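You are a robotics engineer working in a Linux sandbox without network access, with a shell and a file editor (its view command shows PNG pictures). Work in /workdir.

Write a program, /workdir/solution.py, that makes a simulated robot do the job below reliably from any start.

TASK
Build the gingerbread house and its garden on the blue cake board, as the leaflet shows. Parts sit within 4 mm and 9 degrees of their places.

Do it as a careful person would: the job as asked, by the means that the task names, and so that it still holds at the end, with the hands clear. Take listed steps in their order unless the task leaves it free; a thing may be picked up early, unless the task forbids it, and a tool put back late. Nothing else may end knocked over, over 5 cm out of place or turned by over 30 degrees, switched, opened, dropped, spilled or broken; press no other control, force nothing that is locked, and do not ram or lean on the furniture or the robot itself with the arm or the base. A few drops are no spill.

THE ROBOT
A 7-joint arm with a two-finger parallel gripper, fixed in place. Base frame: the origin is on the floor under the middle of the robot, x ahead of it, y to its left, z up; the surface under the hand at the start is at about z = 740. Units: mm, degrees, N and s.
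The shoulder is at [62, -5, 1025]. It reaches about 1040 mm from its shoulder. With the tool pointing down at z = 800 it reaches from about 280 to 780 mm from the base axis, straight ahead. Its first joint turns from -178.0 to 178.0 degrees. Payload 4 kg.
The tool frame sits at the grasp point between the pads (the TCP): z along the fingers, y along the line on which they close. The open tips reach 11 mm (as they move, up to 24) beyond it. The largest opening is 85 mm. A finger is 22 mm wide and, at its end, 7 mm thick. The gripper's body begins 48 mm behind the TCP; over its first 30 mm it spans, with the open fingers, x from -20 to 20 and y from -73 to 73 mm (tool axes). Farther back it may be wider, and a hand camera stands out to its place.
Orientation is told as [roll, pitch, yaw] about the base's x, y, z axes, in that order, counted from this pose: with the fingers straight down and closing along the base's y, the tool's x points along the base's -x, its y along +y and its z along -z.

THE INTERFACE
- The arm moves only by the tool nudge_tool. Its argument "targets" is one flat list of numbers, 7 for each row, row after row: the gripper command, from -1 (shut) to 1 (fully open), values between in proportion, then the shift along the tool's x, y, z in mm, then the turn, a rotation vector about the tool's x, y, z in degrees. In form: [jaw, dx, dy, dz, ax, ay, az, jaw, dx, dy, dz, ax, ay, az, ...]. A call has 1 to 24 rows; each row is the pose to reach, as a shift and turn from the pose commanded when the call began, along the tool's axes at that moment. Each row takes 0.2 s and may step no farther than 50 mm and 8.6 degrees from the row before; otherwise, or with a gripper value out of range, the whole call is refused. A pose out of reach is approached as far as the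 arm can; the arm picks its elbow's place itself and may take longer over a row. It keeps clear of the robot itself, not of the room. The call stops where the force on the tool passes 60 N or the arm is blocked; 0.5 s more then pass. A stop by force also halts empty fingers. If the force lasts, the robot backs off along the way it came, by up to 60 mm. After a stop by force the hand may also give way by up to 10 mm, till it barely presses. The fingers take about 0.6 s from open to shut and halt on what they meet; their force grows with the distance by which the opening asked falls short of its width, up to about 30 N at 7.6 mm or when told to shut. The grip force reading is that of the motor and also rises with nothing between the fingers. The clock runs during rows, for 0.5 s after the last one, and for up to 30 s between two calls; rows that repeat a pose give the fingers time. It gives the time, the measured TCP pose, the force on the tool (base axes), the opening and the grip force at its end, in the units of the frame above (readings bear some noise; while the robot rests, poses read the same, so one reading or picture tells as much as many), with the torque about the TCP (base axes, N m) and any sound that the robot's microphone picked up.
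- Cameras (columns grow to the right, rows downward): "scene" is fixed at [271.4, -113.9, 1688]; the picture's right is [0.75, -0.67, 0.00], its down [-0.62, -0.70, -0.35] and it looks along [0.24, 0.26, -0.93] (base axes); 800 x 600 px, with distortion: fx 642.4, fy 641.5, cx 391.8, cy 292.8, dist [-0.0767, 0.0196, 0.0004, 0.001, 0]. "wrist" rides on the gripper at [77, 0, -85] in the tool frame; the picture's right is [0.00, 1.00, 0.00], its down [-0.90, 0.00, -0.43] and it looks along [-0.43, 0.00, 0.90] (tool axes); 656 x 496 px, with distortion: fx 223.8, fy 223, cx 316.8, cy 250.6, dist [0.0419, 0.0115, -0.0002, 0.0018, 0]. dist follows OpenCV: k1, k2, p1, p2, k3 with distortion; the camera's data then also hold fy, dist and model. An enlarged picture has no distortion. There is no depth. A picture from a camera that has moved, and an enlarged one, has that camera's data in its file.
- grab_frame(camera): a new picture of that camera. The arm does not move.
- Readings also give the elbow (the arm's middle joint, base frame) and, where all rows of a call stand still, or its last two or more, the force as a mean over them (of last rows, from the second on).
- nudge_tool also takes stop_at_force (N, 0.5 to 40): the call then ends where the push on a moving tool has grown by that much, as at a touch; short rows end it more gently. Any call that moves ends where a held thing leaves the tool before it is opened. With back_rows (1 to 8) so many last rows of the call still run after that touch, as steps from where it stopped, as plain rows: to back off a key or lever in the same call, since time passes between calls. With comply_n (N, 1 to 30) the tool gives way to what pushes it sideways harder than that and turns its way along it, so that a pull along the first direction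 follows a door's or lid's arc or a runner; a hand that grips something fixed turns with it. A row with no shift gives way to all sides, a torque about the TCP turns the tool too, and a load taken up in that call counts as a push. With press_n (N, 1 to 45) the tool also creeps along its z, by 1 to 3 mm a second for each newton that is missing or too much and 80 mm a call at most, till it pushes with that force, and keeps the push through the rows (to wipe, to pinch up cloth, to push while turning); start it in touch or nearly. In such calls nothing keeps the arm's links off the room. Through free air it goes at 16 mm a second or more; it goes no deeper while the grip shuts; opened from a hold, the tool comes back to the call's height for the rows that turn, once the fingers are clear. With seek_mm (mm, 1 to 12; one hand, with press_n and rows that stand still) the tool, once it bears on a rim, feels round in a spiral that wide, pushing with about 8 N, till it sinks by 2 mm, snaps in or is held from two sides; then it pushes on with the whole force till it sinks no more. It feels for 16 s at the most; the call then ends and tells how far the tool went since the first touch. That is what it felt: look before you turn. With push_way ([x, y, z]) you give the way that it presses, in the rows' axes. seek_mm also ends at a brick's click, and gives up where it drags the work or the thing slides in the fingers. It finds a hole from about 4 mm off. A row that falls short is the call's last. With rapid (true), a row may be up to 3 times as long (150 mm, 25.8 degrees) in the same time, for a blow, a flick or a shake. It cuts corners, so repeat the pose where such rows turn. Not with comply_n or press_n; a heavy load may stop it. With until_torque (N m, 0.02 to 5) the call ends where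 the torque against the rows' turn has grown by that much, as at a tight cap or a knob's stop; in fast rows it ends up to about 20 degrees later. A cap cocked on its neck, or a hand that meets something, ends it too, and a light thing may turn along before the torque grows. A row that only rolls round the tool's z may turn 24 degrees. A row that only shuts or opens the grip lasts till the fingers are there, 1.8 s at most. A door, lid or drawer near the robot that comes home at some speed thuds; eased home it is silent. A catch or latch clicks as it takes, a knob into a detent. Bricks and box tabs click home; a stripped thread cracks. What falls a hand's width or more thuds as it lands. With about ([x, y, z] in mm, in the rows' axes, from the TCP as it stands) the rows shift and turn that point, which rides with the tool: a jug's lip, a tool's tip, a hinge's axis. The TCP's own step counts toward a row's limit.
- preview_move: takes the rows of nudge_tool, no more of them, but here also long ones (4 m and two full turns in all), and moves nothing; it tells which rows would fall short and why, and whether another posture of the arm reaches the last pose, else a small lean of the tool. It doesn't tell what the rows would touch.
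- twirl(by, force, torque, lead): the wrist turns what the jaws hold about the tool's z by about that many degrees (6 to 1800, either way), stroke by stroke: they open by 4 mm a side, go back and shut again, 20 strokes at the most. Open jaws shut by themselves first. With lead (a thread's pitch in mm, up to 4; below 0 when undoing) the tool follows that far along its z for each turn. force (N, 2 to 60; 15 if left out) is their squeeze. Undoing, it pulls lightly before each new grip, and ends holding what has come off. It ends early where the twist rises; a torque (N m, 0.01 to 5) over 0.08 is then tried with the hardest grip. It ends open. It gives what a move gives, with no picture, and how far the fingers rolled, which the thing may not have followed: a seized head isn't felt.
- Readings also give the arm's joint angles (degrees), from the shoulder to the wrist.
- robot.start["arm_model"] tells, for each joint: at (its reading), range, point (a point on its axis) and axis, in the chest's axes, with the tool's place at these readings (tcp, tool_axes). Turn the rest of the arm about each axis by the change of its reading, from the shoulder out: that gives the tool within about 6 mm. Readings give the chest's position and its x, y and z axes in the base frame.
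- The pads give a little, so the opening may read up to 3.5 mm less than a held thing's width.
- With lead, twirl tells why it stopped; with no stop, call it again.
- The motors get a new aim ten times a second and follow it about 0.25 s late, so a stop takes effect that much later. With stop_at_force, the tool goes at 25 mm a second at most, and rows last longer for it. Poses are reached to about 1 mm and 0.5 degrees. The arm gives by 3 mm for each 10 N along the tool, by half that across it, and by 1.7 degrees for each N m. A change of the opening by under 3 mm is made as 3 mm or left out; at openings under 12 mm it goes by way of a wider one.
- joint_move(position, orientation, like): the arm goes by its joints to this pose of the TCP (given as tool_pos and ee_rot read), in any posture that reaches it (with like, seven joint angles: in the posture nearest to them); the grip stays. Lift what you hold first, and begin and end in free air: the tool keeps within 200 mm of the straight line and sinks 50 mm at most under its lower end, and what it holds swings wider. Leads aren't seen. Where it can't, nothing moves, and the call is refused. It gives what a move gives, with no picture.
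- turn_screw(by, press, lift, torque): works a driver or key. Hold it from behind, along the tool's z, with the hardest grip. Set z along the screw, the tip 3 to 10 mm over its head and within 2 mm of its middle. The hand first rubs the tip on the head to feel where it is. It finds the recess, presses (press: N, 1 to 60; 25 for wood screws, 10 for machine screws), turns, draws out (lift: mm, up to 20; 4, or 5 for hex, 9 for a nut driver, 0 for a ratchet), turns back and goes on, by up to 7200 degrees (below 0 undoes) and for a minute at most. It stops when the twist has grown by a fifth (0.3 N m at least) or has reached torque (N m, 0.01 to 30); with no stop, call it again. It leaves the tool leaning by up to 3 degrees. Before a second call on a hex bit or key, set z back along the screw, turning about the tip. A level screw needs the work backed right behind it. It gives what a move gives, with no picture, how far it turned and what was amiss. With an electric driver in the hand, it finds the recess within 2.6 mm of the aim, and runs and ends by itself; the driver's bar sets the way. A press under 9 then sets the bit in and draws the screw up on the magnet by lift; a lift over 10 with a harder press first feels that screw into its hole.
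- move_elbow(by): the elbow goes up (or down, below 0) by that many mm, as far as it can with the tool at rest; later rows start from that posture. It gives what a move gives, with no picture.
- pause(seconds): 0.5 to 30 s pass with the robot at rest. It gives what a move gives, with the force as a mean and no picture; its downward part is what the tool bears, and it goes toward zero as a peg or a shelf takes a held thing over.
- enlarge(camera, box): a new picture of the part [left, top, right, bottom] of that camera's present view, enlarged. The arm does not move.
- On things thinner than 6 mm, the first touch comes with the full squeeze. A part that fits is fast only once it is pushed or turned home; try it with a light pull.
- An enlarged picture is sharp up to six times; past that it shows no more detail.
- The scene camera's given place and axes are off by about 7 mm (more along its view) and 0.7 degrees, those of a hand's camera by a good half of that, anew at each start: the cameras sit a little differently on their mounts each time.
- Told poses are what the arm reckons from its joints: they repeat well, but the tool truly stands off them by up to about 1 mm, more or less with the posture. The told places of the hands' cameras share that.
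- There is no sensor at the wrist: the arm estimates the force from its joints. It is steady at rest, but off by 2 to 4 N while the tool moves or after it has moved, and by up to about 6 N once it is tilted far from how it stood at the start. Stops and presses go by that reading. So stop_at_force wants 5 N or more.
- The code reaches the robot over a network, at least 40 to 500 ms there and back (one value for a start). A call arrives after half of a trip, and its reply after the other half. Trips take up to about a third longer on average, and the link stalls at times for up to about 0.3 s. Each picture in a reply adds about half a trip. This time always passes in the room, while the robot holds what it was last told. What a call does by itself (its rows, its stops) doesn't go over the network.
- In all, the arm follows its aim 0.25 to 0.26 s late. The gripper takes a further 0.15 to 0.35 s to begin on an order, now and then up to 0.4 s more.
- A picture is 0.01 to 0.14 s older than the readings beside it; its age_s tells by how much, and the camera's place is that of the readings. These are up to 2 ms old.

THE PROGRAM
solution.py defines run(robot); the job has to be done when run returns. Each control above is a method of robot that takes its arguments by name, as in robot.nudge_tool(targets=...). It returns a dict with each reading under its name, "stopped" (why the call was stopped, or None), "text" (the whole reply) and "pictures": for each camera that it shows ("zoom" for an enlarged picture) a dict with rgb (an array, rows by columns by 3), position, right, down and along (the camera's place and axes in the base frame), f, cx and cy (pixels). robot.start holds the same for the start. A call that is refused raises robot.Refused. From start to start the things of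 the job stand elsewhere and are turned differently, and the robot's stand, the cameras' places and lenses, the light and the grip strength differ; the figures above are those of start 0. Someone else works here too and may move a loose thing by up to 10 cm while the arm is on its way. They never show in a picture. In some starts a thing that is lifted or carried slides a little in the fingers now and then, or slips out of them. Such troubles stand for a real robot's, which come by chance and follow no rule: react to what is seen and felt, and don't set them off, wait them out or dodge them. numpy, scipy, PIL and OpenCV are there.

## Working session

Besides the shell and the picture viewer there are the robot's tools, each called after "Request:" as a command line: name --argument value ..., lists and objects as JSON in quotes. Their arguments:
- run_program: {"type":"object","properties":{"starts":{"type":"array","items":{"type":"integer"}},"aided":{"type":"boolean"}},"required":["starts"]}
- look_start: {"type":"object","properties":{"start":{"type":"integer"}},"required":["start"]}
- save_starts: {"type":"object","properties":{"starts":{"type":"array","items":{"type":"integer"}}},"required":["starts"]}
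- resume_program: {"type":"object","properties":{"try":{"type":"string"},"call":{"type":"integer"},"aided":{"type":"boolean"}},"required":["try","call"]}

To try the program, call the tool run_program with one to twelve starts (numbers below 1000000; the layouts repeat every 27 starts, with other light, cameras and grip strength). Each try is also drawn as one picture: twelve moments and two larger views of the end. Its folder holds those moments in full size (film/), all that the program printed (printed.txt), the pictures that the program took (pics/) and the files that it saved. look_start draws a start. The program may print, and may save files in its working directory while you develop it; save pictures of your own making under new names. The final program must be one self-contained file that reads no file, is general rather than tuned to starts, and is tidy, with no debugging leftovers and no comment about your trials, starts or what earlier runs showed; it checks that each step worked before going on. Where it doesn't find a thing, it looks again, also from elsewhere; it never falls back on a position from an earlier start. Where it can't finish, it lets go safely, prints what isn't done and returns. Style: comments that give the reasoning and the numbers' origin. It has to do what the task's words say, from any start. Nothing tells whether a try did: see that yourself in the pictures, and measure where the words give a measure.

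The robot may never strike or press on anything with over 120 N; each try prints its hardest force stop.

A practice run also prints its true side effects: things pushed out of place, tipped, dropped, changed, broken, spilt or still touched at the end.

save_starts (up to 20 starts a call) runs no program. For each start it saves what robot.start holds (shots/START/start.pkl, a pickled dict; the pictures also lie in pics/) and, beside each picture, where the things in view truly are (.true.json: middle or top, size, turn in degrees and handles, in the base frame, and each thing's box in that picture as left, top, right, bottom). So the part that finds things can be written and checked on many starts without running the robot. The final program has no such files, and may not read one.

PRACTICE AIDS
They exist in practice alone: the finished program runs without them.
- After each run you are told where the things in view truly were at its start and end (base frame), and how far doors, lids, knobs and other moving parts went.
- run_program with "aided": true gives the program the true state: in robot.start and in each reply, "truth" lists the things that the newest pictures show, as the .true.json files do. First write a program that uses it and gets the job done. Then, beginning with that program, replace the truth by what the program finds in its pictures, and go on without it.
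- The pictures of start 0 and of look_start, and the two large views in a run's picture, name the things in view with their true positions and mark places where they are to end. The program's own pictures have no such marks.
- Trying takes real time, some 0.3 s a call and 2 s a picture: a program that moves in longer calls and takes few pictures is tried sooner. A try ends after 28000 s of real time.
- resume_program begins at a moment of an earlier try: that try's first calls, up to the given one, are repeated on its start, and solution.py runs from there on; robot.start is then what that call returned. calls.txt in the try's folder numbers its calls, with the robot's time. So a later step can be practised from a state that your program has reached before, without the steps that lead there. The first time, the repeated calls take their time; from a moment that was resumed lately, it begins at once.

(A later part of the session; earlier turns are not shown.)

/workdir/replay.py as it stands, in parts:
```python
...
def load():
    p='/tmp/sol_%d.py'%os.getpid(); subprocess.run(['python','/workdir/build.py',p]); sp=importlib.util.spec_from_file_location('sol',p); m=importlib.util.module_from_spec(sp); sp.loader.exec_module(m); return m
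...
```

```bash
cd /workdir && cat src/h_planner.py src/i_builder.py
```

```text
from g_finder import *  # DEV

# ------------------------------------------------------------------ choosing how to hold a part

STANDOFF = pose((0, 0, -45))    # where the open hand waits, from the pose of a grip
STEEPEST = 67                   # beyond this tilt the wrist would come down on the table
REGRIP = 4                      # the cost of putting a part down for a new grip
AWKWARD = 20                    # the cost beyond which it may pay to move a neighbour first
DEAREST = 50                    # the cost beyond which a move isn't worth trying


def tightness(gap):
    """The cost of passing things by so many mm; poses are known to about one."""
    return np.where(gap > 1.2, ((5 - gap) / 2.5) ** 2, np.inf)


def lean(tools):
    return angle(tools[..., :3, 2], -Z)


class Move:
    """A grip, and where the part is to go with it: a pose in the frame of a base."""

    def __init__(self, cost, grip=None, base=None, place=None):
        self.cost, self.grip, self.base, self.place = cost, grip, base, place

    def __bool__(self):
        """A move without a grip stands for none at all, at the most that one may cost."""
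        return self.grip is not None


class Planner:
    """Weighs the grips that suit both ends of a move. Costs are plain numbers, about 1
    for each thing that is rather awkward, and infinite for what can't be done."""

    def __init__(self, bench):
        self.bench, self.arm = bench, bench.arm
        self.failures = collections.Counter()

    def effort(self, tools, lift):
        """What it costs the arm to work at these poses, stand off from them and lift."""
        chain, tilt = self.arm.chain, lean(tools)
        # The camera should look down on the work, not along the table.
        glance = angle(apply(tools, [(0, 0, 40)])[:, 0] - (tools @ self.arm.camera)[:, :3, 3], -Z)
        cost = (tilt / 50) ** 2 + ((tilt - 48).clip(0) / 7) ** 2 + ((glance - 35).clip(0) / 25) ** 2
        cost[tilt > STEEPEST] = np.inf
        left = np.isfinite(cost)
        if left.any():
            poses = np.concatenate([shifted(tools[left], lift * Z), tools[left], tools[left] @ STANDOFF])
            q, reached = chain.solve(poses, roll=168)
            bend, roll = np.degrees(q[:, 5:]).T
            # The arm is least exact when its elbow or its wrist is straight.
            strain = (1.5 + chain.stretch(poses) / 25).clip(0) ** 2 + (1.5 - np.abs(bend) / 12).clip(0) ** 2
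            # The last joint stops at 175 degrees, and how far it has to turn also depends on the elbow.
            strain += (roll / 150) ** 6 + ((np.abs(roll) - 145).clip(0) / 7) ** 2
            cost[left] += np.where(reached, strain, np.inf).reshape(3, -1).mean(0)
        return cost

    def crowding(self, part, T, grip):
        """What it costs to have the hand so near to things, with the part at T: open on its
        way in and out, and shut on its way up and down."""
        bench, tool = self.bench, T @ grip.T
        others = bench.around(part)
        opened = [tool @ shifted(np.eye(4), share * STANDOFF[:3, 3]) for share in (0, 0.2, 0.45, 0.7, 1)]
        opened += [shifted(opened[-1], height * Z) for height in (20, 45, 80)]
        shut = [shifted(tool, height * Z) for height in (0, 10, 25, 50, 80)]
        hand = apply(np.array(opened), hand_points(grip.wide)).reshape(-1, 3)
        gap = min(room(hand, others + [(part.solid, T)]),
                  room(apply(np.array(shut), hand_points(round(grip.width))).reshape(-1, 3), others))
        # Off the board and the holders, nothing is known of what lies about.
        low = hand[(hand[:, 2] < CLUTTER) & (np.linalg.norm(hand - T[:3, 3], axis=1) > 50)]
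        for slab in (bench.board, bench.slotted, bench.flat):
            low = low[np.any(np.abs(apply(inv(slab.T), low)[:, :2]) > slab.solid.high[:2] + 15, 1)]
        return tightness(gap) + (CLUTTER - low[:, 2].min(initial=CLUTTER)) / 15

    def holds(self, part, T):
        """The ways to take a part that rests at T, best first: for each the least that it can
        cost, the grip, and a function that works out the full cost, which is slow."""
        ways = part.kind.grips
        ways = [g for g, tilt in zip(ways, lean(T @ np.array([g.T for g in ways]))) if tilt < STEEPEST]
        if not ways:
            return []
        # The finger tips alone rule out most grips in a tight spot. Shut, they may only touch the part.
        tools, own = T @ np.array([g.T for g in ways]), [(part.solid, T)]
        opened = apply(tools, [finger_tips(g.wide) for g in ways])
        shut = apply(np.array([g.T for g in ways]), [finger_tips(round(g.width)) for g in ways])
        tight = tightness(room(opened, self.bench.around(part) + own))
        tight[part.solid.distance(shut, 1).min(-1) < -1.2] = np.inf
        costs = np.array([g.cost + self.failures[part, g] for g in ways])
        best = np.argsort(costs + tight)[:500]
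        costs[best] += self.effort(tools[best], 30)
        found = [(costs[i] + tight[i], ways[i], lru_cache(lambda i=i: costs[i] + self.crowding(part, T, ways[i])))
                 for i in best if np.isfinite(costs[i] + tight[i])]
        return sorted(found, key=lambda hold: hold[0])

    def choose(self, part, holds, base, place, limit):
        """The cheapest move under a limit that takes a part to a place with one of the holds."""
        places = place @ part.kind.flips
        ends, best = base.T @ places, Move(limit)
        # Each term can only add to the cost, so the slow ones are left out where it is too high already.
        for least, grip, full in holds:
            if least >= best.cost - 0.1:
                break
            blind = grip.blind if base is self.bench.board else 0
            if lean(ends @ grip.T).min() < STEEPEST and least + blind < best.cost - 0.1 > full() + blind:
                costs = full() + blind + self.effort(ends @ grip.T, part.kind.stages[0] + 5)
                for j in np.argsort(costs):
                    if costs[j] < best.cost - 0.1:
                        option = Move(costs[j] + self.crowding(part, ends[j], grip), grip, base, places[j])
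                        best = min(best, option, key=lambda move: move.cost)
        return best

    def stopovers(self, part):
        """Free places to put a part down, as (base, place): the holders' slots for a plate, and
        the flat holder, if possible its middle, in any stance in which the part doesn't topple."""
        bench, kind = self.bench, part.kind

        def free(base, places):
            return [(base, S) for S in places if room(surface(part.solid, base.T @ S), bench.around(part, base)) > 4]

        found = []
        for x in (10, 70, -45):
            if len(found) < 6:
                places = spun(part.solid.middle * [1, 1, 0], [x * X], 45, kind.stances[1:] if kind.flat else kind.stances)
                found += free(bench.flat, [shifted(S, -apply(S, part.solid.skin(2)[0])[:, 2].min() * Z) for S in places])
        return free(bench.slotted, SLOTS) + free(bench.flat, FENCE_RESTS) + found if kind.flat else found

    def present_holds(self, part):
        return [(0.0, self.bench.grip, lambda: 0.0)] if self.bench.held else self.holds(part, part.T)

    def plan(self, part, limit=DEAREST):
        """The next move for a part: to its place if one grip can do that, or else to a
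        stopover from which another grip can. Its cost is that of the whole way."""
        board, holds = self.bench.board, self.present_holds(part)
        move = self.choose(part, holds, board, part.goal, limit)
        for base, place in self.stopovers(part) if move.cost > 2 * REGRIP else []:
            first = self.choose(part, holds, base, place, move.cost - REGRIP)
            if first:
                onward = self.holds(part, base.T @ place)
                second = self.choose(part, onward, board, part.goal, move.cost - REGRIP - first.cost)
                if second:
                    move = first
                    move.cost += REGRIP + second.cost
        move and log("plan", part.name, move.cost, move.base.name, "w", move.grip.width, "tilts", *[lean(T @ move.grip.T) for T in (part.T, move.base.T @ move.place)])  # DEV
        return move

    def aside(self, part, limit=DEAREST):
        """The easiest move that takes a part out of the way."""
        holds, move = self.present_holds(part), Move(limit)
        for base, place in self.stopovers(part):
            move = self.choose(part, holds, base, place, move.cost) or move
        return move

    def loose(self, part):
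        """The other parts that aren't built in yet, nearest first."""
        bench = self.bench
        parts = [p for p in bench.parts if p is not part and p.T is not None and not bench.in_place(p)]
        return sorted(parts, key=lambda p: apart(p.T, part.T)[0])

    def blocker(self, part):
        """A loose part that is where this one is to go, or None."""
        points = apply(self.bench.board.T @ part.goal, part.solid.skin(3)[0])
        return next((p for p in self.loose(part) if p.solid.distance(apply(inv(p.T), points), 5).min() < 1.5), None)

    def hindrance(self, part, cost):
        """A loose part nearby without which this one's move would cost much less, or None."""
        for other in self.loose(part)[:3] if cost > AWKWARD else []:
            T, other.T = other.T, None
            freed = self.plan(part, cost - 2 * REGRIP)
            other.T = T
            if freed and self.aside(other, cost - 2 * REGRIP):
                return other
        return None

    def entry(self, part, target):
        """The tool's poses along that way into the held part's place which suits the arm best."""
        bench, chain = self.bench, self.arm.chain

        def cost(tools):
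            q, reached = chain.solve(tools, roll=170)
            hand = apply(tools, hand_points(round(bench.grip.width))).reshape(-1, 3)
            return not reached.all(), -min(room(hand, bench.around()), 3), np.abs(q[:, 5:] - [1.2, 0]).max(0).sum()

        return min((target @ np.array(way) @ inv(bench.in_hand) for way in part.entries), key=cost, default=[])
from h_planner import *  # DEV

# ------------------------------------------------------------------ building

TOUCH = 8.0        # N; the force reading itself wanders by up to 4 N while the arm moves
HOLDING = 0.8      # N; with a part between the pads the squeeze stays at 2 N or more
TRIES = 16         # moves, setbacks and recoveries allowed for one part


class Builder:
    def __init__(self, robot):
        self.arm = Arm(robot)
        self.bench = Bench(self.arm)
        self.finder, self.planner = Finder(self.bench), Planner(self.bench)
        self.jolted = False       # the held part may have shifted in the fingers
        self.doubts = collections.Counter()
        self.checked = False      # nothing has been touched since the last look at everything

    def take(self, part, grip):
        """Check on a part from just before it, and pick it up."""
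        arm, bench = self.arm, self.bench
        arm.asked = grip.wide
        bench.travel(part.T @ grip.T @ STANDOFF)
        view = bench.look(bounds(part.solid, part.T, 15))
        seen = self.finder.confirm(part, view)
        log("take", true_off(part, part.T))  # DEV
        show("take " + part.name, [view], [(part.solid, part.T)])  # DEV
        if not seen:
            part.base = None
            raise Setback("it isn't where it was")
        tool = part.T @ grip.T
        bench.grip, part.base = grip, None
        self.jolted = self.checked = False
        arm.follow([tool @ STANDOFF @ pose(15 * Z), tool], 10, stop_at_force=TOUCH)
        if not arm.pinch(grip.width, grip.contact.steps):
            raise Setback("the fingers didn't close on it")
        bench.held = part
        bench.gripped = bench.in_hand = inv(arm.T) @ part.T

    def target(self, part, move):
        """Where the part is to go. If it has to fit other parts, it follows them as they stand, 55 mm up."""
        place = move.place
        if move.base is self.bench.board and part.guides:
            offsets = [apply(inv(move.base.T) @ g.T, 55 * Z) - apply(g.goal, 55 * Z) for g in part.guides]
            place = shifted(place, np.mean(offsets, 0).clip(-2.5, 2.5) * part.follows)
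        return move.base.T @ place

    def aim(self, part, move, height):
        """The tool's pose that has the held part so high over its place."""
        return shifted(self.target(part, move), height * Z) @ inv(self.bench.in_hand)

    def sight(self, part, move):
        """Measure the held part and its place in one picture, so that the camera's errors cancel."""
        bench, finder = self.bench, self.finder
        place = move.base.T @ move.place
        view = bench.look(np.r_[bounds(part.solid, place, 25), bounds(part.solid, self.arm.T @ bench.in_hand)])
        seen = finder.check_hold(view)
        if self.arm.squeeze < HOLDING:
            raise Setback("it has slipped out of the fingers")
        # A part that can't be made out is taken anew, unless that has been tried before.
        if not seen and move.base is bench.board and self.doubts[part] < 2:
            show("put " + part.name, [view], [], bench)  # DEV
            self.doubts[part] += 1
            self.jolted = True
            raise Setback("it doesn't sit in the fingers as it did")
        if move.base is bench.board:
            if not finder.check_board(view, place):
                raise Setback("the board isn't where it was")
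            for guide in part.guides:
                finder.confirm(guide, view, (0.7, 0.25, 0.2, 0.25, 0.2, 0.25), 0.8)
        show("put " + part.name, [view], [(BOARD, bench.board.T)] + [(p.solid, p.T) for p in part.guides], bench)  # DEV

    def probe(self, part, move):
        """Put a lollipop's stick 5 mm into its socket, and see that it has gone in. One that
        stands on the rim pushes the head up through the fingers with too little force to be felt."""
        arm, bench = self.arm, self.bench
        arm.follow([self.aim(part, move, SOCKET_TOP - 5)], 6, stop_at_force=TOUCH)
        self.check_push()
        if (arm.T @ bench.in_hand - self.target(part, move))[2, 3] > SOCKET_TOP - 2:
            self.jolted = True
            raise Setback("it has missed its socket")

    def check_push(self):
        bench = self.bench
        view = bench.look(bounds(bench.held.solid, self.arm.T @ bench.in_hand, 15))
        self.finder.check_hold(view, pushed=True)
        show("push", [view], [], bench)  # DEV

    def put(self, part, move):
        """Bring the held part down on its place, looking on the way, and see how it stands there."""
        arm, bench = self.arm, self.bench
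        high, low = part.kind.stages
        bench.travel(self.aim(part, move, high))
        self.sight(part, move)
        heights = [high - 2, low]
        for _ in range(3):
            arm.follow([self.aim(part, move, h) for h in heights], 10, stop_at_force=TOUCH)
            self.sight(part, move)
            distance, turn = apart(arm.T @ bench.in_hand, shifted(self.target(part, move), low * Z))
            log("off by", distance, turn)  # DEV
            if distance < 2 and turn < 2:
                break
            heights = [low]
        path = [self.aim(part, move, low - 1)]
        if move.base is bench.board and part.kind.round:
            arm.follow(path, 6, stop_at_force=TOUCH)
            self.probe(part, move)
            path = []
        elif move.base is bench.board:
            path += list(self.planner.entry(part, self.target(part, move)))
        try:
            arm.follow([*path, self.aim(part, move, 0.3)], 6, stop_at_force=TOUCH)
        except Setback:
            # A touch this near to the seat is only the part arriving there.
            if apart(arm.T, self.aim(part, move, 0))[0] > 3:
                raise
        part.T = arm.T @ bench.in_hand
        log("seated", *part.kind.error(part.T, move.base.T @ move.place))  # DEV
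        self.let_go()
        self.finder.study(part, [bench.look(bounds(part.solid, part.T, 25))])
        log("left", *part.kind.error(part.T, move.base.T @ move.place), true_err(part, bench))  # DEV

    def let_go(self):
        arm, bench = self.arm, self.bench
        arm.jaw(bench.grip.wide)
        bench.held = bench.grip = None
        arm.follow([arm.aim @ STANDOFF], 15)

    def recover(self):
        """After a setback: get the hand clear, and see how things stand."""
        arm, bench = self.arm, self.bench
        if bench.held:
            if arm.stopped:
                self.jolted = True
                self.check_push()
            arm.send([arm.aim])
            if arm.squeeze < HOLDING:
                bench.held.last, bench.held.T = arm.T @ bench.in_hand, None
                self.let_go()
        elif bench.grip:
            self.let_go()
        self.finder.take_stock()
        self.checked = not bench.held

    def locate(self, part):
        if part.T is None:
            self.finder.seek(part)
        if part.base is not part.holder:
            self.finder.study(part)

    def carry(self, part, move):
        if not move:
            raise Setback(f"no grip can move the {part.name}")
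        # A grip that has been tried is a little less welcome the next time.
        self.planner.failures[part, move.grip] += 1
        if not self.bench.held:
            self.take(part, move.grip)
        self.put(part, move)

    def advance(self, part):
        """Make the next move with a part that isn't known to be in its place."""
        bench, planner = self.bench, self.planner
        if not bench.held:
            self.locate(part)
        blocker = planner.blocker(part)
        if bench.held:
            # Put down, it can be measured well and be taken anew.
            due = part is self.undone()[0] and not (self.jolted or blocker)
            self.carry(part, due and planner.plan(part) or planner.aside(part))
        elif not bench.in_place(part):
            move = None if blocker else planner.plan(part)
            other = blocker or planner.hindrance(part, move.cost)
            if other is None:
                self.carry(part, move)
            else:
                self.locate(other)
                if not bench.in_place(other):
                    self.carry(other, planner.aside(other))
        if bench.in_place(part):
            part.base = bench.board

    def undone(self):
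        bench = self.bench
        return [p for p in bench.parts if p.base is not bench.board or not bench.in_place(p)]

    def survey(self):
        for attempt in range(3):
            try:
                return self.finder.survey()
            except Setback as trouble:
                log("SETBACK survey", trouble)  # DEV
                if attempt == 2:
                    raise
                print(f"looking again: {trouble}")

    def build(self):
        """Work through the leaflet's steps, always on the first part that isn't in its place.
        The job is done when a last look from above, with the hand clear, finds none."""
        self.survey()
        if MODE != "full": return {"survey": survey_only, "pinch": pinch_test}[MODE](self)  # DEV
        tries, shaken = collections.Counter(), False
        while self.undone() or not self.checked:
            part = self.bench.held or next(iter(self.undone()), None)
            tries[part] += 1
            if tries[part] > TRIES:
                raise Setback("too many setbacks")
            try:
                if shaken or part is None:
                    self.recover()
                    shaken = False
                else:
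                    self.advance(part)
            except Setback as trouble:
                print(f"{part.name if part else 'last look'}: {trouble}")
                log("SETBACK", part and part.name, trouble)  # DEV
                shaken = True

    def give_up(self):
        """Put down what is in the hand, if need be just where it is, and move the hand up."""
        arm, bench = self.arm, self.bench
        if bench.held:
            with contextlib.suppress(Setback):
                self.carry(bench.held, self.planner.aside(bench.held))
        if bench.held:
            lowest = apply(arm.T, bench.moving_points())[:, 2].min()
            with contextlib.suppress(Setback):
                arm.follow([shifted(arm.aim, (TABLE_TOP - lowest) * Z)], 6, stop_at_force=TOUCH)
        with contextlib.suppress(Setback):
            if bench.grip:
                self.let_go()
            arm.follow([arm.chain.drawn_in(shifted(arm.aim, 80 * Z))])


def run(robot):
    robot = Tape(robot) if type(robot).__name__ not in ("Replay", "Fake") else robot  # DEV
    builder = Builder(robot)
    _state["builder"], _state["bench"] = builder, builder.bench  # DEV
    try:
        builder.build()
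        print("All parts are in their places.")
    except Setback as trouble:
        builder.give_up()
        print(f"Stopped: {trouble}. Not in place: {', '.join(p.name for p in builder.undone())}.")
```

```bash
cd /workdir && cat runs/036_start69/log.txt | head -60; cat runs/036_start69/calls.txt | head -30; ls runs/036_start69 runs/036_start69/film
```

```text
[0/0]    arm [-114.0, 445.3, 1007.7] [0.0, 0.0, 0.0] o85.1 g0.1 F[0.0, 0.0, 0.0] q[94, 28, -27, 81, 13, 75, 58]   None
[2/1]    arm [-113.9, 445.3, 1007.7] [0.0, 0.0, 0.0] o85.1 g0.2 F[0.0, 0.1, 0.0] q[94, 28, -27, 81, 13, 75, 58]   [-0.1  0.   0.   0.   0.   0. ]
[4/1]    arm [-113.8, 444.8, 1100.1] [0.0, 0.0, 0.0] o85.1 g0.1 F[0.5, 0.2, 0.3] q[93, 26, -32, 67, 14, 91, 58]   [-0.1 -0.5 -0.1  0.   0.   0. ]
[4/1]    arm [-113.7, 444.9, 1099.9] [0.0, 0.0, 0.0] o85.1 g0.0 F[0.4, -0.2, -0.1] q[93, 26, -32, 67, 14, 91, 58] stopped in row 1: the arm was blocked (arm near the robot's body); the commanded pose is now the measured one  [ 72.41 -58.55   0.25  10.99  -2.65 -51.32]
[4/1] SETBACK survey the arm was stopped: stopped in row 1: the arm was blocked (arm near the robot's body); the commanded pose is now the measured one
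[6/1]    arm [-113.7, 444.9, 1099.8] [0.0, 0.0, 0.0] o85.1 g0.2 F[0.5, -0.2, -0.2] q[93, 26, -32, 67, 14, 91, 58]   [0.  0.  0.1 0.  0.  0. ]
[6/1]    arm [-113.7, 444.9, 1099.9] [0.0, 0.0, 0.0] o85.1 g0.0 F[0.5, -0.2, 0.7] q[93, 26, -32, 67, 14, 91, 58] stopped in row 2: the arm was blocked (arm near the robot's body); the commanded pose is now the measured one  [ 72.42 -58.59   0.09  10.95  -2.62 -51.32]
[6/1] SETBACK survey the arm was stopped: stopped in row 2: the arm was blocked (arm near the robot's body); the commanded pose is now the measured one
[8/1]    arm [-113.7, 444.9, 1099.8] [0.0, 0.0, 0.0] o85.1 g0.1 F[0.4, -0.2, 0.6] q[93, 26, -32, 67, 14, 91, 58]   [0.  0.  0.1 0.  0.  0. ]
[8/1]    arm [-113.7, 444.9, 1099.9] [0.0, 0.0, 0.0] o85.1 g0.0 F[0.5, -1.2, 1.0] q[92, 26, -32, 67, 14, 91, 58] stopped in row 2: the arm was blocked (arm near the robot's body); the commanded pose is now the measured one  [ 72.46 -58.54   0.13  10.98  -2.66 -51.27]
[8/1] SETBACK survey the arm was stopped: stopped in row 2: the arm was blocked (arm near the robot's body); the commanded pose is now the measured one
[10/1]    arm [-113.5, 445.0, 1180.2] [0.0, 0.0, 0.0] o85.1 g0.1 F[1.2, -1.4, 1.1] q[95, 28, -34, 50, 16, 106, 58]   [-0.2  0.1 -0.3  0.   0.   0. ]
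1 1.5 s nudge_tool
2 3.5 s nudge_tool
3 4.5 s nudge_tool
4 5.5 s nudge_tool
5 6.5 s nudge_tool
6 7.5 s nudge_tool
7 8.5 s nudge_tool
8 10.5 s nudge_tool
runs/036_start69:
calls.txt
film
film.png
log.txt
pics
printed.txt
re
solution.py
tape.txt

runs/036_start69/film:
00_0s.png
01_0s.png
02_5s.png
03_5s.png
04_5s.png
05_5s.png
06_10s.png
07_10s.png
08_10s.png
09_10s.png
10_11s.png
11_11s.png
```

View /workdir/runs/036_start69/film/04_5s.png

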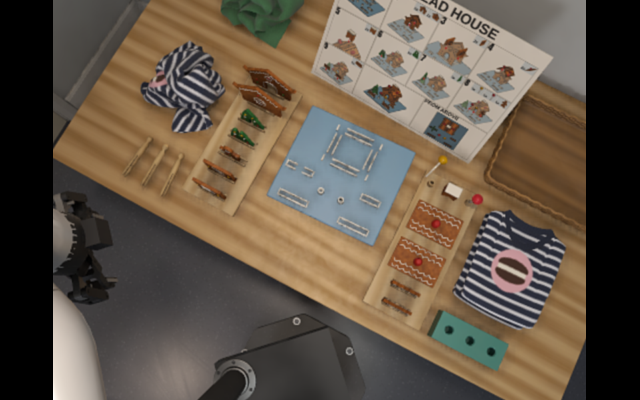

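```bash
cd /workdir && cut -c1-900 runs/036_start69/tape.txt | head -8; cat src/z_dev.py; cat /tmp/r69.py; ls shots | tr '\n' ' '
```

```text
{"stopped": null, "t": 0.0, "tool_pos": [-114.0, 445.3, 1007.7], "ee_rot": [0.0, 0.0, 0.0], "force": [0.0, 0.0, 0.0], "moment": [0.0, 0.0, 0.0], "opening": 85.1, "grasp_force": 0.1, "joint angles": [93.9, 27.5, -27.4, 80.9, 12.8, 74.6, 57.9], "elbow": [52.9, 191.9, 1398.9], "chest position": [-0.2, -0.1, 1024.7], "chest axes": [[1.0, 0.0002, 0.0], [-0.0002, 1.0, 0.0], [0.0, 0.0, 1.0]], "truth": [{"name": "blue cake board", "centre": [293.0, 524.0, 754.0], "size": [260.0, 235.0, 28.0], "yaw": -43.0, "tilt": 0, "foot_top_z": [740.0, 768.0]}, {"name": "gingerbread window gable", "centre": [168.0, 729.0, 803.0], "size": [133.0, 7.0, 106.0], "yaw": -46.0, "tilt": 0, "foot_top_z": [750.0, 856.0]}, {"name": "gingerbread door gable", "centre": [200.0, 760.0, 803.0], "size": [133.0, 7.0, 106.0], "yaw": -46.0, "tilt": 0, "foot_top_z": [750.0, 856.0]}, {"name": "gingerbread side piece", "centre": [
["nudge_tool", {"stopped": null, "t": 1.5, "tool_pos": [-113.9, 445.3, 1007.7], "ee_rot": [0.0, 0.0, 0.0], "force": [0.0, 0.1, 0.0], "mean force": [-0.01, -0.01, 0.01], "moment": [-0.02, 0.01, 0.0], "opening": 85.1, "grasp_force": 0.2, "joint angles": [93.9, 27.5, -27.4, 80.9, 12.8, 74.6, 57.9], "elbow": [52.9, 191.9, 1398.9], "joints allow a turn about the tool's z of": [0.0, -160.0], "chest position": [-0.2, -0.1, 1024.7], "chest axes": [[1.0, 0.0, 0.0], [0.0, 1.0, 0.0], [0.0, 0.0, 1.0]], "truth": [{"name": "blue cake board", "centre": [293.0, 524.0, 754.0], "size": [260.0, 235.0, 28.0], "yaw": -43.0, "tilt": 0, "foot_top_z": [740.0, 768.0]}, {"name": "gingerbread window gable", "centre": [168.0, 729.0, 803.0], "size": [133.0, 7.0, 106.0], "yaw":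 -46.0, "tilt": 0, "foot_top_z": [750.0, 856.0]}, {"name": "gingerbread door gable", "centre": [200.0, 760.0, 803.0], "size": [133.0, 7.0, 106
["nudge_tool", {"stopped": null, "t": 3.5, "tool_pos": [-113.8, 444.8, 1100.1], "ee_rot": [0.0, 0.0, 0.0], "force": [0.5, 0.2, 0.3], "moment": [-0.34, 0.04, -0.11], "opening": 85.1, "grasp_force": 0.1, "joint angles": [92.6, 26.0, -32.2, 66.9, 13.6, 90.7, 58.1], "elbow": [58.2, 181.9, 1404.0], "joints allow a turn about the tool's z of": [0.0, -150.0], "chest position": [-0.2, -0.1, 1024.7], "chest axes": [[1.0, 0.0, 0.0], [0.0, 1.0, 0.0], [0.0, 0.0, 1.0]], "truth": [{"name": "blue cake board", "centre": [293.0, 524.0, 754.0], "size": [260.0, 235.0, 28.0], "yaw": -43.0, "tilt": 0, "foot_top_z": [740.0, 768.0]}, {"name": "gingerbread window gable", "centre": [168.0, 729.0, 803.0], "size": [133.0, 7.0, 106.0], "yaw": -46.0, "tilt": 0, "foot_top_z": [750.0, 856.0]}, {"name": "gingerbread door gable", "centre": [200.0, 760.0, 803.0], "size": [133.0, 7.0, 106.0], "yaw": -46.0, "tilt": 0, "foo
["nudge_tool", {"stopped": "stopped in row 1: the arm was blocked (arm near the robot's body); the commanded pose is now the measured one", "t": 4.5, "tool_pos": [-113.7, 444.9, 1099.9], "ee_rot": [0.0, 0.0, 0.0], "force": [0.4, -0.2, -0.1], "moment": [-0.17, 0.11, 0.02], "opening": 85.1, "grasp_force": 0.0, "joint angles": [92.6, 26.0, -32.3, 66.8, 13.6, 90.7, 58.1], "elbow": [58.2, 181.9, 1404.0], "joints allow a turn about the tool's z of": [0.0, -150.0], "chest position": [-0.2, -0.1, 1024.7], "chest axes": [[1.0, 0.0, 0.0], [0.0, 1.0, 0.0], [0.0, 0.0, 1.0]], "stops so far": 1, "stopped in row 1": "the arm was blocked (arm near the robot's body); the commanded pose is now the measured one", "truth": [{"name": "blue cake board", "centre": [293.0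, 524.0, 754.0], "size": [260.0, 235.0, 28.0], "yaw": -43.0, "tilt": 0, "foot_top_z": [740.0, 768.0]}, {"name": "gingerbread window gable", "c
["nudge_tool", {"stopped": null, "t": 5.5, "tool_pos": [-113.7, 444.9, 1099.8], "ee_rot": [0.0, 0.0, 0.0], "force": [0.5, -0.2, -0.2], "mean force": [0.52, -0.22, -0.14], "moment": [-0.17, 0.11, 0.02], "opening": 85.1, "grasp_force": 0.2, "joint angles": [92.6, 26.1, -32.2, 66.9, 13.6, 90.7, 58.1], "elbow": [58.2, 181.9, 1404.0], "joints allow a turn about the tool's z of": [0.0, -150.0], "chest position": [-0.2, -0.1, 1024.7], "chest axes": [[1.0, 0.0, 0.0], [0.0, 1.0, 0.0], [0.0, 0.0, 1.0]], "stops so far": 1, "truth": [{"name": "blue cake board", "centre": [293.0, 524.0, 754.0], "size": [260.0, 235.0, 28.0], "yaw": -43.0, "tilt": 0, "foot_top_z": [740.0, 768.0]}, {"name": "gingerbread window gable", "centre": [168.0, 729.0, 803.0], "size": [133.0, 7.0, 106.0], "yaw": -46.0, "tilt": 0, "foot_top_z": [750.0, 856.0]}, {"name": "gingerbread door gable", "centre": [200.0, 760.0, 803.0], "s
["nudge_tool", {"stopped": "stopped in row 2: the arm was blocked (arm near the robot's body); the commanded pose is now the measured one", "t": 6.5, "tool_pos": [-113.7, 444.9, 1099.9], "ee_rot": [0.0, 0.0, 0.0], "force": [0.5, -0.2, 0.7], "moment": [-0.06, -0.01, -0.01], "opening": 85.1, "grasp_force": 0.0, "joint angles": [92.6, 26.0, -32.3, 66.8, 13.6, 90.7, 58.1], "elbow": [58.2, 181.9, 1404.0], "joints allow a turn about the tool's z of": [0.0, -150.0], "chest position": [-0.2, -0.1, 1024.7], "chest axes": [[1.0, 0.0, 0.0], [0.0, 1.0, 0.0], [0.0, 0.0, 1.0]], "stops so far": 2, "stopped in row 2": "the arm was blocked (arm near the robot's body); the commanded pose is now the measured one", "truth": [{"name": "blue cake board", "centre": [293.0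, 524.0, 754.0], "size": [260.0, 235.0, 28.0], "yaw": -43.0, "tilt": 0, "foot_top_z": [740.0, 768.0]}, {"name": "gingerbread window gable", "
["nudge_tool", {"stopped": null, "t": 7.5, "tool_pos": [-113.7, 444.9, 1099.8], "ee_rot": [0.0, 0.0, 0.0], "force": [0.4, -0.2, 0.6], "mean force": [0.47, -0.24, 0.69], "moment": [-0.06, -0.02, -0.01], "opening": 85.1, "grasp_force": 0.1, "joint angles": [92.6, 26.0, -32.3, 66.9, 13.6, 90.7, 58.1], "elbow": [58.2, 181.9, 1404.0], "joints allow a turn about the tool's z of": [0.0, -150.0], "chest position": [-0.2, -0.1, 1024.7], "chest axes": [[1.0, 0.0, 0.0], [0.0, 1.0, 0.0], [0.0, 0.0, 1.0]], "stops so far": 2, "truth": [{"name": "blue cake board", "centre": [293.0, 524.0, 754.0], "size": [260.0, 235.0, 28.0], "yaw": -43.0, "tilt": 0, "foot_top_z": [740.0, 768.0]}, {"name": "gingerbread window gable", "centre": [168.0, 729.0, 803.0], "size": [133.0, 7.0, 106.0], "yaw": -46.0, "tilt": 0, "foot_top_z": [750.0, 856.0]}, {"name": "gingerbread door gable", "centre": [200.0, 760.0, 803.0], "s
["nudge_tool", {"stopped": "stopped in row 2: the arm was blocked (arm near the robot's body); the commanded pose is now the measured one", "t": 8.5, "tool_pos": [-113.7, 444.9, 1099.9], "ee_rot": [0.0, 0.0, 0.0], "force": [0.5, -1.2, 1.0], "moment": [-0.09, 0.15, -0.03], "opening": 85.1, "grasp_force": 0.0, "joint angles": [92.5, 26.0, -32.3, 66.8, 13.6, 90.7, 58.1], "elbow": [58.2, 181.9, 1404.0], "joints allow a turn about the tool's z of": [0.0, -150.0], "chest position": [-0.2, -0.1, 1024.7], "chest axes": [[1.0, 0.0, 0.0], [0.0, 1.0, 0.0], [0.0, 0.0, 1.0]], "stops so far": 3, "stopped in row 2": "the arm was blocked (arm near the robot's body); the commanded pose is now the measured one", "truth": [{"name": "blue cake board", "centre": [293.0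, 524.0, 754.0], "size": [260.0, 235.0, 28.0], "yaw": -43.0, "tilt": 0, "foot_top_z": [740.0, 768.0]}, {"name": "gingerbread window gable", "c
import json, time, os
_t0=time.process_time(); _state={'t':0,'n':0,'dir':'.'}
def _fmt(a):
    if type(a).__name__=='Fit':
        if a.T is None: return 'none'
        e=Rotation.from_matrix(a.T[:3,:3]).as_euler('ZYX',degrees=True)
        return 'q%.2f/%.2f s%.2f n%d at %s ypr %s'%(a.quality,a.weakest,a.support,a.count,np.round(a.T[:3,3],1),np.round(e,1))
    if isinstance(a,dict) and 'tool_pos' in a:
        _state['t']=a['t']; return '%s %s o%s g%s F%s q%s %s %s'%(a['tool_pos'],a['ee_rot'],a['opening'],a['grasp_force'],a['force'],[round(x) for x in a['joint angles']],a.get('stopped') or '',a.get('heard') or '')
    if isinstance(a,np.ndarray): return str(np.round(a,2))
    if isinstance(a,(float,np.floating)): return '%.2f'%a
    return str(a)
def log(*a):
    np.set_printoptions(suppress=True,linewidth=200)
    s=' '.join(_fmt(x) for x in a)
    with open(_state['dir']+'/log.txt','a') as f: print('[%.0f/%.0f]'%(_state['t'],time.process_time()-_t0),s,file=f)
def record(view,picture,arm):
    _state['n']+=1; view.n=_state['n']; known=_state.setdefault('known',[]); b=_state.get('bench')
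    for t in _truth():
        same=[k for k in known if k['name']==t['name']]; d=[np.linalg.norm(np.subtract(k['centre'],t['centre'])) for k in same]
        if b.held and _is(b.held,t) and np.linalg.norm(apply(arm.T@b.in_hand,b.held.solid.middle)-t['centre'])<25: continue
        if not same or min(d)>2.5 or abs(same[int(np.argmin(d))]['tilt']-t['tilt'])>4:
            if same and _state['n']>7: log('MOVED',t['name'],t['centre'],t['yaw'],t['tilt'],'pic',_state['n'])
            known.insert(0,t)
def _truth():
    t=_state.get('truth') or []
    return t.get('things',[]) if isinstance(t,dict) else t
def _is(part,t): return part.name.replace('left ','').replace('right ','') in t['name']
def true_err(part,bench):
    B=[t for t in _truth() if 'board' in t['name']]; c=[t for t in _truth() if _is(part,t)]
    if not B or not c: return ''
    B=pose((*B[0]['centre'][:2],BOARD_TOP),z=heading(bench.board.T)); g=apply(part.goal,part.solid.middle)
    t=min(c,key=lambda t:np.linalg.norm(apply(B,g)-t['centre']))
    return 'TRUE %s tilt %s'%(np.round(apply(inv(B),t['centre'])-g,1),t['tilt'])
def true_off(part,T):
    if T is None: return ''
    c=[t for t in _truth() if _is(part,t)]
    if not c: return ''
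    t=min(c,key=lambda t:np.linalg.norm(apply(T,part.solid.middle)-t['centre']))
    return 'true-est %s tilt %s/%.0f yaw %s/%.0f'%(np.round(apply(inv(T),t['centre'])-part.solid.middle,1),t['tilt'],angle(T[:3,2],Z),t['yaw'],heading(T))
def show(tag,views,items,bench=None):
    if not _state.get('show'): return
    for v in views:
        im=np.ascontiguousarray((255*(v.rgb[...,::-1]/255)**.75).astype(np.uint8))
        sets=[(s,T,v,[x for i,x in enumerate(items) if i!=j],(0,255,0)) for j,(s,T) in enumerate(items)]
        if bench is not None and bench.held:
            b=copy.copy(v); b.screens=v.screens[:1]; sets.append((*bench.screens(v.T@inv(bench.arm.camera))[1],b,items,(255,0,255)))
        for s,T,w,o,c in sets:
            if np.linalg.norm(v.project(apply(T,s.middle))-v.size/2)>2000: continue
            e=Edges(s,T,w,o)
            for uv,r in zip(v.project(apply(T,e.p)),e.rim):
                if r or c[0]: cv2.circle(im,tuple(int(x) for x in np.round(uv*8)),6,c if r else (255,255,0),-1,cv2.LINE_AA,3)
        cv2.imwrite(_state['dir']+'/%03d_%s.jpg'%(v.n,tag.replace(' ','_')),im)
def _plain(x):
    if isinstance(x,dict): return {k:_plain(v) for k,v in x.items() if k not in ('rgb','text')}
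    if isinstance(x,(list,tuple)): return [_plain(v) for v in x]
    if isinstance(x,np.ndarray): return x.tolist()
    return x
class Tape:
    def __init__(s,robot):
        s.r=robot; s.start=robot.start; s.Refused=robot.Refused; s.f=open('tape.txt','w'); print(json.dumps(_plain(robot.start)),file=s.f)
    def __getattr__(s,name):
        def call(**kw):
            try: r=getattr(s.r,name)(**kw)
            except s.Refused as ex:
                print(json.dumps((name,str(ex))),file=s.f,flush=True); raise
            print(json.dumps((name,_plain(r))),file=s.f,flush=True); _state['truth']=r.get('truth') or _state.get('truth'); return r
        return call
MODE='full'
def survey_only(B):
    import pickle
    b=B.bench
    for p in b.parts:
        if p.base is None:
            try:
                if p.T is None: B.finder.seek(p)
                B.finder.study(p)
            except Setback as e: print(p.name,e)
    pickle.dump({t.name:(t.T,t.base and t.base.name) for t in b.things},open(_state['dir']+'/state.pkl','wb'))
def pinch_test(B):
    arm,b,P=B.arm,B.bench,B.planner
    for p in b.parts[4:6]: p.T=p.T
    for p in b.parts[9:11]:
        try:
            B.locate(p)
            for k in range(3):
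                hs=[h for h in P.holds(p,p.T) if h[1].width==4]
                mv=P.choose(p,hs,b.flat,inv(b.flat.T)@p.T,60)
                if not mv: print('no move'); break
                B.carry(p,mv); P.failures[p,mv.grip]+=2
        except Setback as e: print(p.name,e); B.recover()
import sys; sys.path.insert(0,'/workdir')
from replay import *
m=load(); np.set_printoptions(suppress=True,precision=0,linewidth=200)
send=m.Arm.send
def s2(s,poses,**o):
    P=np.array(poses); q=s.chain.solve(P)[0]
    if len(P)>6 and not (sys.argv[1].endswith('98') and m._state['t']<14):
        print('send from',s.T[:3,3],np.degrees(s.q))
        for T,qq in list(zip(P,q))[::2]: print('   ',T[:3,3],'r %.0f'%np.hypot(*T[:2,3]),T[:3,2]*100,'hd %.0f'%m.heading(T),np.degrees(qq))
    return send(s,poses,**o)
m.Arm.send=s2
replay(sys.argv[1],False,int(sys.argv[2]),m)
0 1 10 11 12 13 14 15 16 17 18 19 2 20 21 22 23 24 25 26 3 4 5 6 7 8 9 
```

```bash
cd /workdir && cat > /tmp/allow.py <<'E'
import json,glob,numpy as np
K="joints allow a turn about the tool's z of"
rows=[]
for f in sorted(glob.glob('runs/0[23]*/tape.txt')):
    for i,l in enumerate(open(f)):
        if i==0: continue
        try: n,r=json.loads(l)
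        except: continue
        if isinstance(r,dict) and K in r:
            rows.append((f.split('/')[1],r['t'],r['tool_pos'],r['joint angles'],r[K],r.get('stopped')))
print(len(rows))
a=np.array([r[4] for r in rows]); q=np.array([r[3] for r in rows])
print(np.unique(a[:,0],return_counts=True)); print(np.unique(a[:,1],return_counts=True))
for r in rows:
    if min(abs(r[4][0]),abs(r[4][1]))<=10 and abs(r[3][6])<140: print(r[:5])
for r in rows:
    if r[5] and 'body' in r[5]: print('BODY',r[:5])
E
python /tmp/allow.py | cut -c1-200 | head -70
```

```text
17715
(array([  0.,  10.,  20.,  30.,  40.,  50.,  60.,  70.,  80.,  90., 100.,
       110., 120., 130., 140., 150., 160., 170., 180., 190., 200., 210.,
       220., 230., 240., 250., 260., 270., 280., 290., 300., 310., 320.,
       330., 340., 350., 360.]), array([  70,   22,   20,   15,   14,   14,   31,   57,   33,  121,  184,
        317,  343,   90,  106, 1307, 1785,  530,  408,  545,  588,  477,
        521,  553, 2662, 3334, 1122,  448,  375,  246,  322,  415,  186,
        178,  109,   44,  123]))
(array([-360., -350., -340., -330., -320., -310., -300., -290., -280.,
       -270., -260., -250., -240., -230., -220., -210., -200., -190.,
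       -180., -170., -160., -150., -140., -130., -120., -110., -100.,
        -90.,  -80.,  -70.,  -60.,  -50.,  -40.,  -30.,  -20.,  -10.,
          0.]), array([  47,   35,  228, 1206,  379,   74,  247,  121,  561,  418,  761,
        749,  704,  445,  741,  309,  298,  921, 1145, 1461, 1518, 1318,
       1722, 1105,  447,  286,  188,   64,   51,   67,   33,   17,   26,
          3,   12,    2,    6]))
('021_start3', 170.7, [65.1, 457.8, 1100.2], [76.5, 6.7, -16.9, 93.0, 6.5, 61.2, -13.3], [10.0, -240.0])
('021_start3', 191.4, [65.4, 458.6, 1099.8], [72.6, 7.1, -21.8, 93.0, 8.0, 61.1, -14.7], [10.0, -240.0])
('021_start3', 201.2, [65.7, 458.5, 1100.0], [72.5, 7.1, -21.8, 93.0, 8.0, 61.1, -14.7], [10.0, -240.0])
('021_start3', 248.4, [65.2, 458.0, 1099.2], [72.4, 7.0, -21.5, 93.1, 7.2, 60.9, -14.0], [10.0, -240.0])
('022_start2', 14.1, [400.0, 4.1, 1099.8], [-19.3, -10.7, -15.3, 109.0, -5.0, 61.2, 5.8], [0.0, -180.0])
('022_start5', 1.3, [-76.7, 460.5, 996.5], [94.8, 27.0, -18.1, 82.1, 8.5, 72.3, 66.3], [0.0, -150.0])
('022_start5', 3.1, [-76.8, 460.6, 1100.0], [91.8, 25.3, -25.1, 66.4, 10.5, 90.4, 65.3], [10.0, -140.0])
('022_start5', 6.6, [35.9, 483.8, 1100.3], [80.6, 17.1, -19.0, 78.1, 8.6, 75.7, 24.3], [0.0, -190.0])
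('022_start5', 134.1, [124.2, 505.2, 1099.8], [78.3, 13.2, -8.1, 84.9, 6.1, 62.5, -11.6], [0.0, -230.0])
('022_start5', 138.5, [124.3, 505.1, 1100.0], [78.3, 13.2, -8.1, 85.0, 6.1, 62.5, -11.5], [0.0, -230.0])
('022_start5', 154.1, [123.4, 505.4, 1099.5], [77.5, 13.3, -9.1, 84.9, 6.4, 62.5, -11.9], [0.0, -230.0])
('022_start5', 158.7, [123.7, 505.2, 1099.6], [77.5, 13.3, -9.1, 84.9, 6.4, 62.5, -11.9], [0.0, -230.0])
('022_start5', 174.2, [122.9, 504.6, 1099.6], [76.6, 13.1, -10.2, 85.3, 6.6, 62.2, -12.0], [0.0, -230.0])
('022_start5', 178.8, [123.2, 504.7, 1099.7], [76.6, 13.1, -10.2, 85.3, 6.5, 62.2, -12.0], [0.0, -230.0])
('022_start7', 302.0, [253.7, 413.3, 877.3], [94.4, 24.7, 15.8, 131.6, 100.0, 19.7, -80.8], [90.0, -10.0])
('023_start28', 48.5, [125.9, 446.1, 867.4], [101.4, 32.7, 29.8, 101.8, -20.5, 50.7, -102.6], [0.0, -350.0])
('023_start42', 14.0, [63.7, 485.0, 1099.8], [75.1, 10.6, -19.8, 88.8, 8.4, 61.8, -14.0], [0.0, -240.0])
('024_start0', 525.8, [388.7, -35.8, 1100.0], [-19.0, -11.9, -9.2, 110.1, -3.7, 61.6, 5.3], [10.0, -180.0])
('024_start0', 719.5, [374.0, 111.9, 1101.0], [-84.3, -39.4, -48.6, 108.5, -45.1, 87.3, 53.8], [250.0, 0.0])
('024_start0', 725.9, [304.1, 243.5, 1102.3], [-81.0, -56.1, -39.5, 107.3, -57.1, 111.0, 68.0], [240.0, 0.0])
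('024_start0', 799.3, [373.9, 112.0, 1101.0], [-84.6, -39.5, -48.6, 108.4, -45.2, 87.7, 53.9], [250.0, 0.0])
('024_start0', 805.6, [305.0, 244.5, 1101.9], [-81.0, -56.3, -39.5, 107.2, -57.3, 111.0, 68.1], [240.0, 0.0])
('024_start2', 14.2, [390.5, 4.1, 1100.5], [-15.7, -11.7, -12.1, 109.6, -4.4, 62.2, 5.4], [0.0, -180.0])
('024_start44', 290.4, [165.4, 473.8, 888.9], [95.5, 27.1, -1.7, 120.3, 73.5, 33.8, -93.0], [0.0, -270.0])
('024_start44', 292.8, [165.2, 473.4, 876.8], [96.7, 28.9, -0.6, 121.3, 77.5, 33.2, -98.0], [0.0, -270.0])
('024_start44', 296.4, [164.6, 474.2, 864.9], [97.4, 30.6, 0.1, 121.8, 80.8, 32.6, -102.1], [0.0, -280.0])
('024_start44', 297.6, [164.3, 473.8, 863.8], [97.4, 30.8, 0.1, 121.8, 81.0, 32.6, -102.5], [0.0, -280.0])
('024_start44', 299.4, [142.7, 456.5, 899.2], [92.7, 25.5, -11.2, 122.1, 73.9, 40.5, -96.6], [10.0, -270.0])
('024_start44', 405.1, [185.3, 381.8, 847.1], [95.4, 24.1, 21.0, 124.3, 3.0, 21.2, -41.8], [0.0, -280.0])
('024_start44', 407.3, [184.8, 382.7, 833.7], [93.8, 26.1, 19.5, 124.7, 1.9, 19.0, -41.0], [10.0, -280.0])
('024_start44', 414.5, [176.0, 375.2, 862.8], [96.8, 21.3, 21.4, 124.2, 3.5, 24.6, -42.7], [0.0, -280.0])
('025_start30', 3.3, [14.4, 376.2, 1099.9], [99.9, 8.9, 3.8, 86.8, -0.6, 84.3, 83.9], [60.0, 0.0])
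('025_start30', 57.6, [96.2, 510.4, 905.2], [96.6, 31.1, 17.3, 93.2, -12.9, 51.1, -49.0], [10.0, -280.0])
('025_start30', 60.7, [-22.1, 611.4, 897.7], [102.5, 37.1, 2.5, 85.9, 8.5, 38.7, -26.5], [0.0, -240.0])
('025_start32', 3.2, [66.8, 431.5, 1100.4], [87.0, 16.3, -2.7, 77.1, 0.7, 86.5, 90.4], [10.0, -90.0])
('026_start34', 174.9, [265.1, 470.9, 881.1], [96.7, 28.9, 25.9, 115.3, 24.1, 15.9, -61.5], [10.0, -280.0])
('026_start34', 183.2, [247.1, 457.3, 892.5], [96.5, 25.4, 21.9, 117.5, 33.7, 18.8, -72.0], [0.0, -280.0])
('026_start51', 705.0, [14.1, 398.9, 1150.3], [173.1, -9.6, 63.0, 94.4, 16.6, 71.7, -23.9], [0.0, -200.0])
('028_start2', 14.6, [390.1, 3.9, 1100.3], [-15.8, -11.9, -12.4, 109.8, -4.2, 61.9, 5.3], [0.0, -180.0])
('028_start3', 67.7, [-72.8, 607.3, 884.7], [109.5, 62.6, -1.2, 35.3, 16.4, 95.3, -130.4], [0.0, -320.0])
('029_start2', 14.6, [390.0, 4.0, 1100.3], [-15.7, -11.8, -12.2, 109.7, -4.3, 62.1, 5.4], [0.0, -180.0])
('030_start2', 14.6, [389.7, 4.6, 1100.2], [-15.5, -12.1, -12.2, 110.0, -4.3, 61.7, 5.2], [0.0, -180.0])
('031_start44', 51.0, [157.3, 403.2, 857.4], [98.2, 30.4, 31.1, 109.2, -21.1, 46.3, -95.7], [10.0, -350.0])
('032_start30', 3.3, [14.5, 375.8, 1100.4], [100.7, 8.8, 4.7, 86.8, -0.7, 84.4, 84.0], [60.0, 0.0])
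('032_start30', 58.4, [96.8, 510.5, 905.0], [96.3, 31.2, 16.7, 93.0, -12.2, 51.3, -49.4], [10.0, -280.0])
('032_start30', 61.5, [-21.2, 611.0, 897.7], [101.6, 37.0, 1.2, 86.2, 9.8, 38.5, -27.4], [10.0, -240.0])
('032_start33', 102.8, [402.3, -1.5, 1099.1], [-17.4, -10.0, -13.7, 108.6, -3.7, 61.3, 4.3], [10.0, -180.0])
('032_start33', 216.7, [403.6, -2.0, 1098.7], [-20.0, -9.9, -15.5, 108.5, -4.5, 61.2, 5.6], [0.0, -180.0])
('032_start43', 106.5, [387.0, -52.3, 1100.0], [-41.4, -12.6, -23.5, 109.6, -9.3, 62.3, 12.7], [10.0, -180.0])
('032_start43', 213.3, [387.8, -53.1, 1099.1], [-41.2, -12.4, -23.6, 109.6, -9.0, 62.1, 12.4], [0.0, -180.0])
('032_start43', 321.7, [387.0, -52.1, 1100.9], [-40.7, -12.7, -22.8, 109.6, -9.4, 62.4, 12.9], [0.0, -180.0])
('033_start71', 1.6, [-138.1, 438.8, 1001.9], [93.3, 29.4, -33.9, 80.9, 16.5, 74.6, 51.8], [0.0, -160.0])
('033_start71', 3.8, [-137.8, 438.4, 1100.0], [91.3, 28.3, -41.3, 66.0, 18.2, 91.8, 51.6], [0.0, -150.0])
('033_start71', 369.1, [166.5, 474.2, 890.3], [95.5, 27.0, -1.6, 120.4, 73.9, 33.7, -93.3], [0.0, -270.0])
```

```bash
cd /workdir && python - <<'E'
import pickle,numpy as np
for s in range(27):
    d=pickle.load(open(f'shots/{s}/start.pkl','rb'))
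    print(s,d['tool_pos'],d['joint angles'],np.round(d['pictures']['scene']['position']))
E
python - <<'E'
import json
d=json.loads(open('/workdir/runs/036_start69/tape.txt').readline())
print(d['pictures']['scene']['position'],d['pictures']['wrist']['position'])
print(d['arm_model'])
E
ls runs/036_start69/pics
```

```text
0 [478.1, 258.0, 1022.6] [21.8, 27.2, -15.9, 76.5, 7.4, 77.4, 142.4] [ 271. -114. 1688.]
1 [254.9, 359.4, 1075.3] [60.3, 13.6, -1.4, 85.4, 0.3, 81.0, 118.4] [ -70.  494. 1714.]
2 [427.9, 168.0, 1030.4] [-3.3, 18.1, -37.3, 91.8, 11.3, 73.9, 144.2] [ 176.  128. 2073.]
3 [512.8, 179.6, 1003.1] [-1.3, 31.2, -38.2, 79.4, 19.3, 76.0, 142.5] [  48.  348. 1771.]
4 [303.8, 372.8, 1002.7] [54.0, 20.8, -3.7, 89.0, 1.3, 70.1, 121.9] [ 316.   11. 1698.]
5 [-76.8, 460.5, 996.5] [94.8, 27.0, -18.1, 82.1, 8.5, 72.3, 66.3] [ 324.  124. 1701.]
6 [450.3, -93.2, 1040.7] [19.5, 15.6, 43.4, 93.1, -10.9, 75.7, -154.4] [ 126.  350. 1700.]
7 [473.4, 266.7, 1007.0] [21.8, 28.0, -17.5, 78.4, 8.4, 74.9, 140.4] [ -46.  362. 1704.]
8 [456.0, -61.7, 1058.5] [118.4, -44.8, 79.5, 91.1, 44.3, 96.5, 143.2] [ 328.  237. 1761.]
9 [308.2, 294.5, 985.8] [44.5, 14.4, -6.5, 101.7, 1.8, 64.1, 128.5] [ -74.  520. 1709.]
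10 [-39.4, 457.9, 1044.7] [94.1, 23.0, -12.2, 78.3, 4.8, 79.2, 73.8] [ 146.  145. 1687.]
11 [441.2, 276.7, 1058.9] [27.0, 23.2, -13.8, 75.6, 5.4, 81.9, 139.5] [ -14.  518. 2028.]
12 [543.3, -18.8, 999.8] [24.5, 29.6, 43.6, 82.8, -20.5, 75.7, -159.8] [ 190.  530. 1710.]
13 [452.5, -79.8, 1042.2] [14.4, 14.3, 33.6, 92.8, -8.1, 75.4, -159.7] [ 238.  514. 1708.]
14 [454.8, 65.4, 1068.3] [-34.3, 23.6, -64.5, 86.6, 21.3, 83.2, 149.2] [ 333.  444. 1728.]
15 [332.3, 318.2, 1074.8] [49.0, 14.8, -0.4, 83.8, 0.1, 81.3, 130.6] [   3.  457. 1741.]
16 [419.8, -187.2, 1073.2] [-2.6, 13.9, 32.7, 87.2, -7.6, 81.1, -144.2] [ 207.  357. 1687.]
17 [-95.2, 364.0, 1033.9] [77.2, 19.1, -48.4, 92.7, 14.6, 74.7, 52.1] [ -39.  359. 1723.]
18 [292.5, 354.7, 1074.9] [55.8, 15.6, -1.2, 82.7, 0.4, 81.7, 123.0] [ 322.  -55. 1678.]
19 [451.9, -85.9, 1076.2] [2.3, 12.5, 18.9, 87.2, -4.1, 81.0, -163.1] [ 249.  140. 1747.]
20 [495.7, 140.9, 996.0] [-13.7, 31.3, -50.9, 86.0, 24.8, 74.5, 140.2] [ 212.  396. 1747.]
21 [160.8, 430.3, 1044.9] [72.9, 19.0, -5.3, 83.8, 1.9, 77.3, 101.6] [ 119.  460. 1730.]
22 [455.7, -60.4, 1077.0] [118.9, -43.8, 78.8, 88.2, 43.4, 99.0, 144.1] [ 225.  315. 1734.]
23 [482.2, 251.6, 1041.4] [18.9, 27.0, -19.5, 73.7, 8.8, 80.7, 142.0] [  98.  210. 2050.]
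24 [139.5, 438.2, 1007.6] [79.5, 20.5, 0.0, 88.3, 0.0, 71.1, 100.5] [  89.  103. 2032.]
25 [295.1, 352.5, 1041.7] [55.2, 16.5, -1.2, 87.8, 0.4, 75.8, 123.5] [ 105.  316. 2098.]
26 [421.9, 116.4, 1087.4] [-24.8, 16.5, -56.7, 87.2, 14.0, 83.7, 147.9] [ 299.  308. 1739.]
[164.6, 313.2, 1754.6] [-190.4, 445.0, 1092.0]
{'at': [93.93, 27.52, -27.44, 80.93, 12.77, 74.63, 57.93], 'range': [[-175.0, 175.0], [-126.0, 126.0], [-175.0, 175.0], [2.0, 145.0], [-175.0, 175.0], [-117.0, 117.0], [-175.0, 175.0]], 'point': [[60.0, 0.0, -128.4], [65.4, 0.4, 0.0], [65.1, 97.8, 186.6], [52.9, 191.8, 374.5], [-59.3, 359.0, 320.6], [-113.7, 445.5, 292.5], [-113.8, 445.4, 125.0]], 'axis': [[0.0, 0.0, 1.0], [-0.9976, -0.0686, 0.0], [0.0317, -0.4609, -0.8869], [-0.8574, -0.4686, 0.2129], [0.5123, -0.8169, 0.2652], [-0.8472, -0.5313, -0.0002], [-0.0002, 0.0, 1.0]], 'slides': [False, False, False, False, False, False, False], 'tcp': [-113.8, 445.4, -17.0], 'tool_axes': [[-1.0, -0.0004, -0.0002], [-0.0004, 1.0, 0.0], [0.0002, 0.0, -1.0]]}
000_scene.json
000_scene.png
000_wrist.json
000_wrist.png
```

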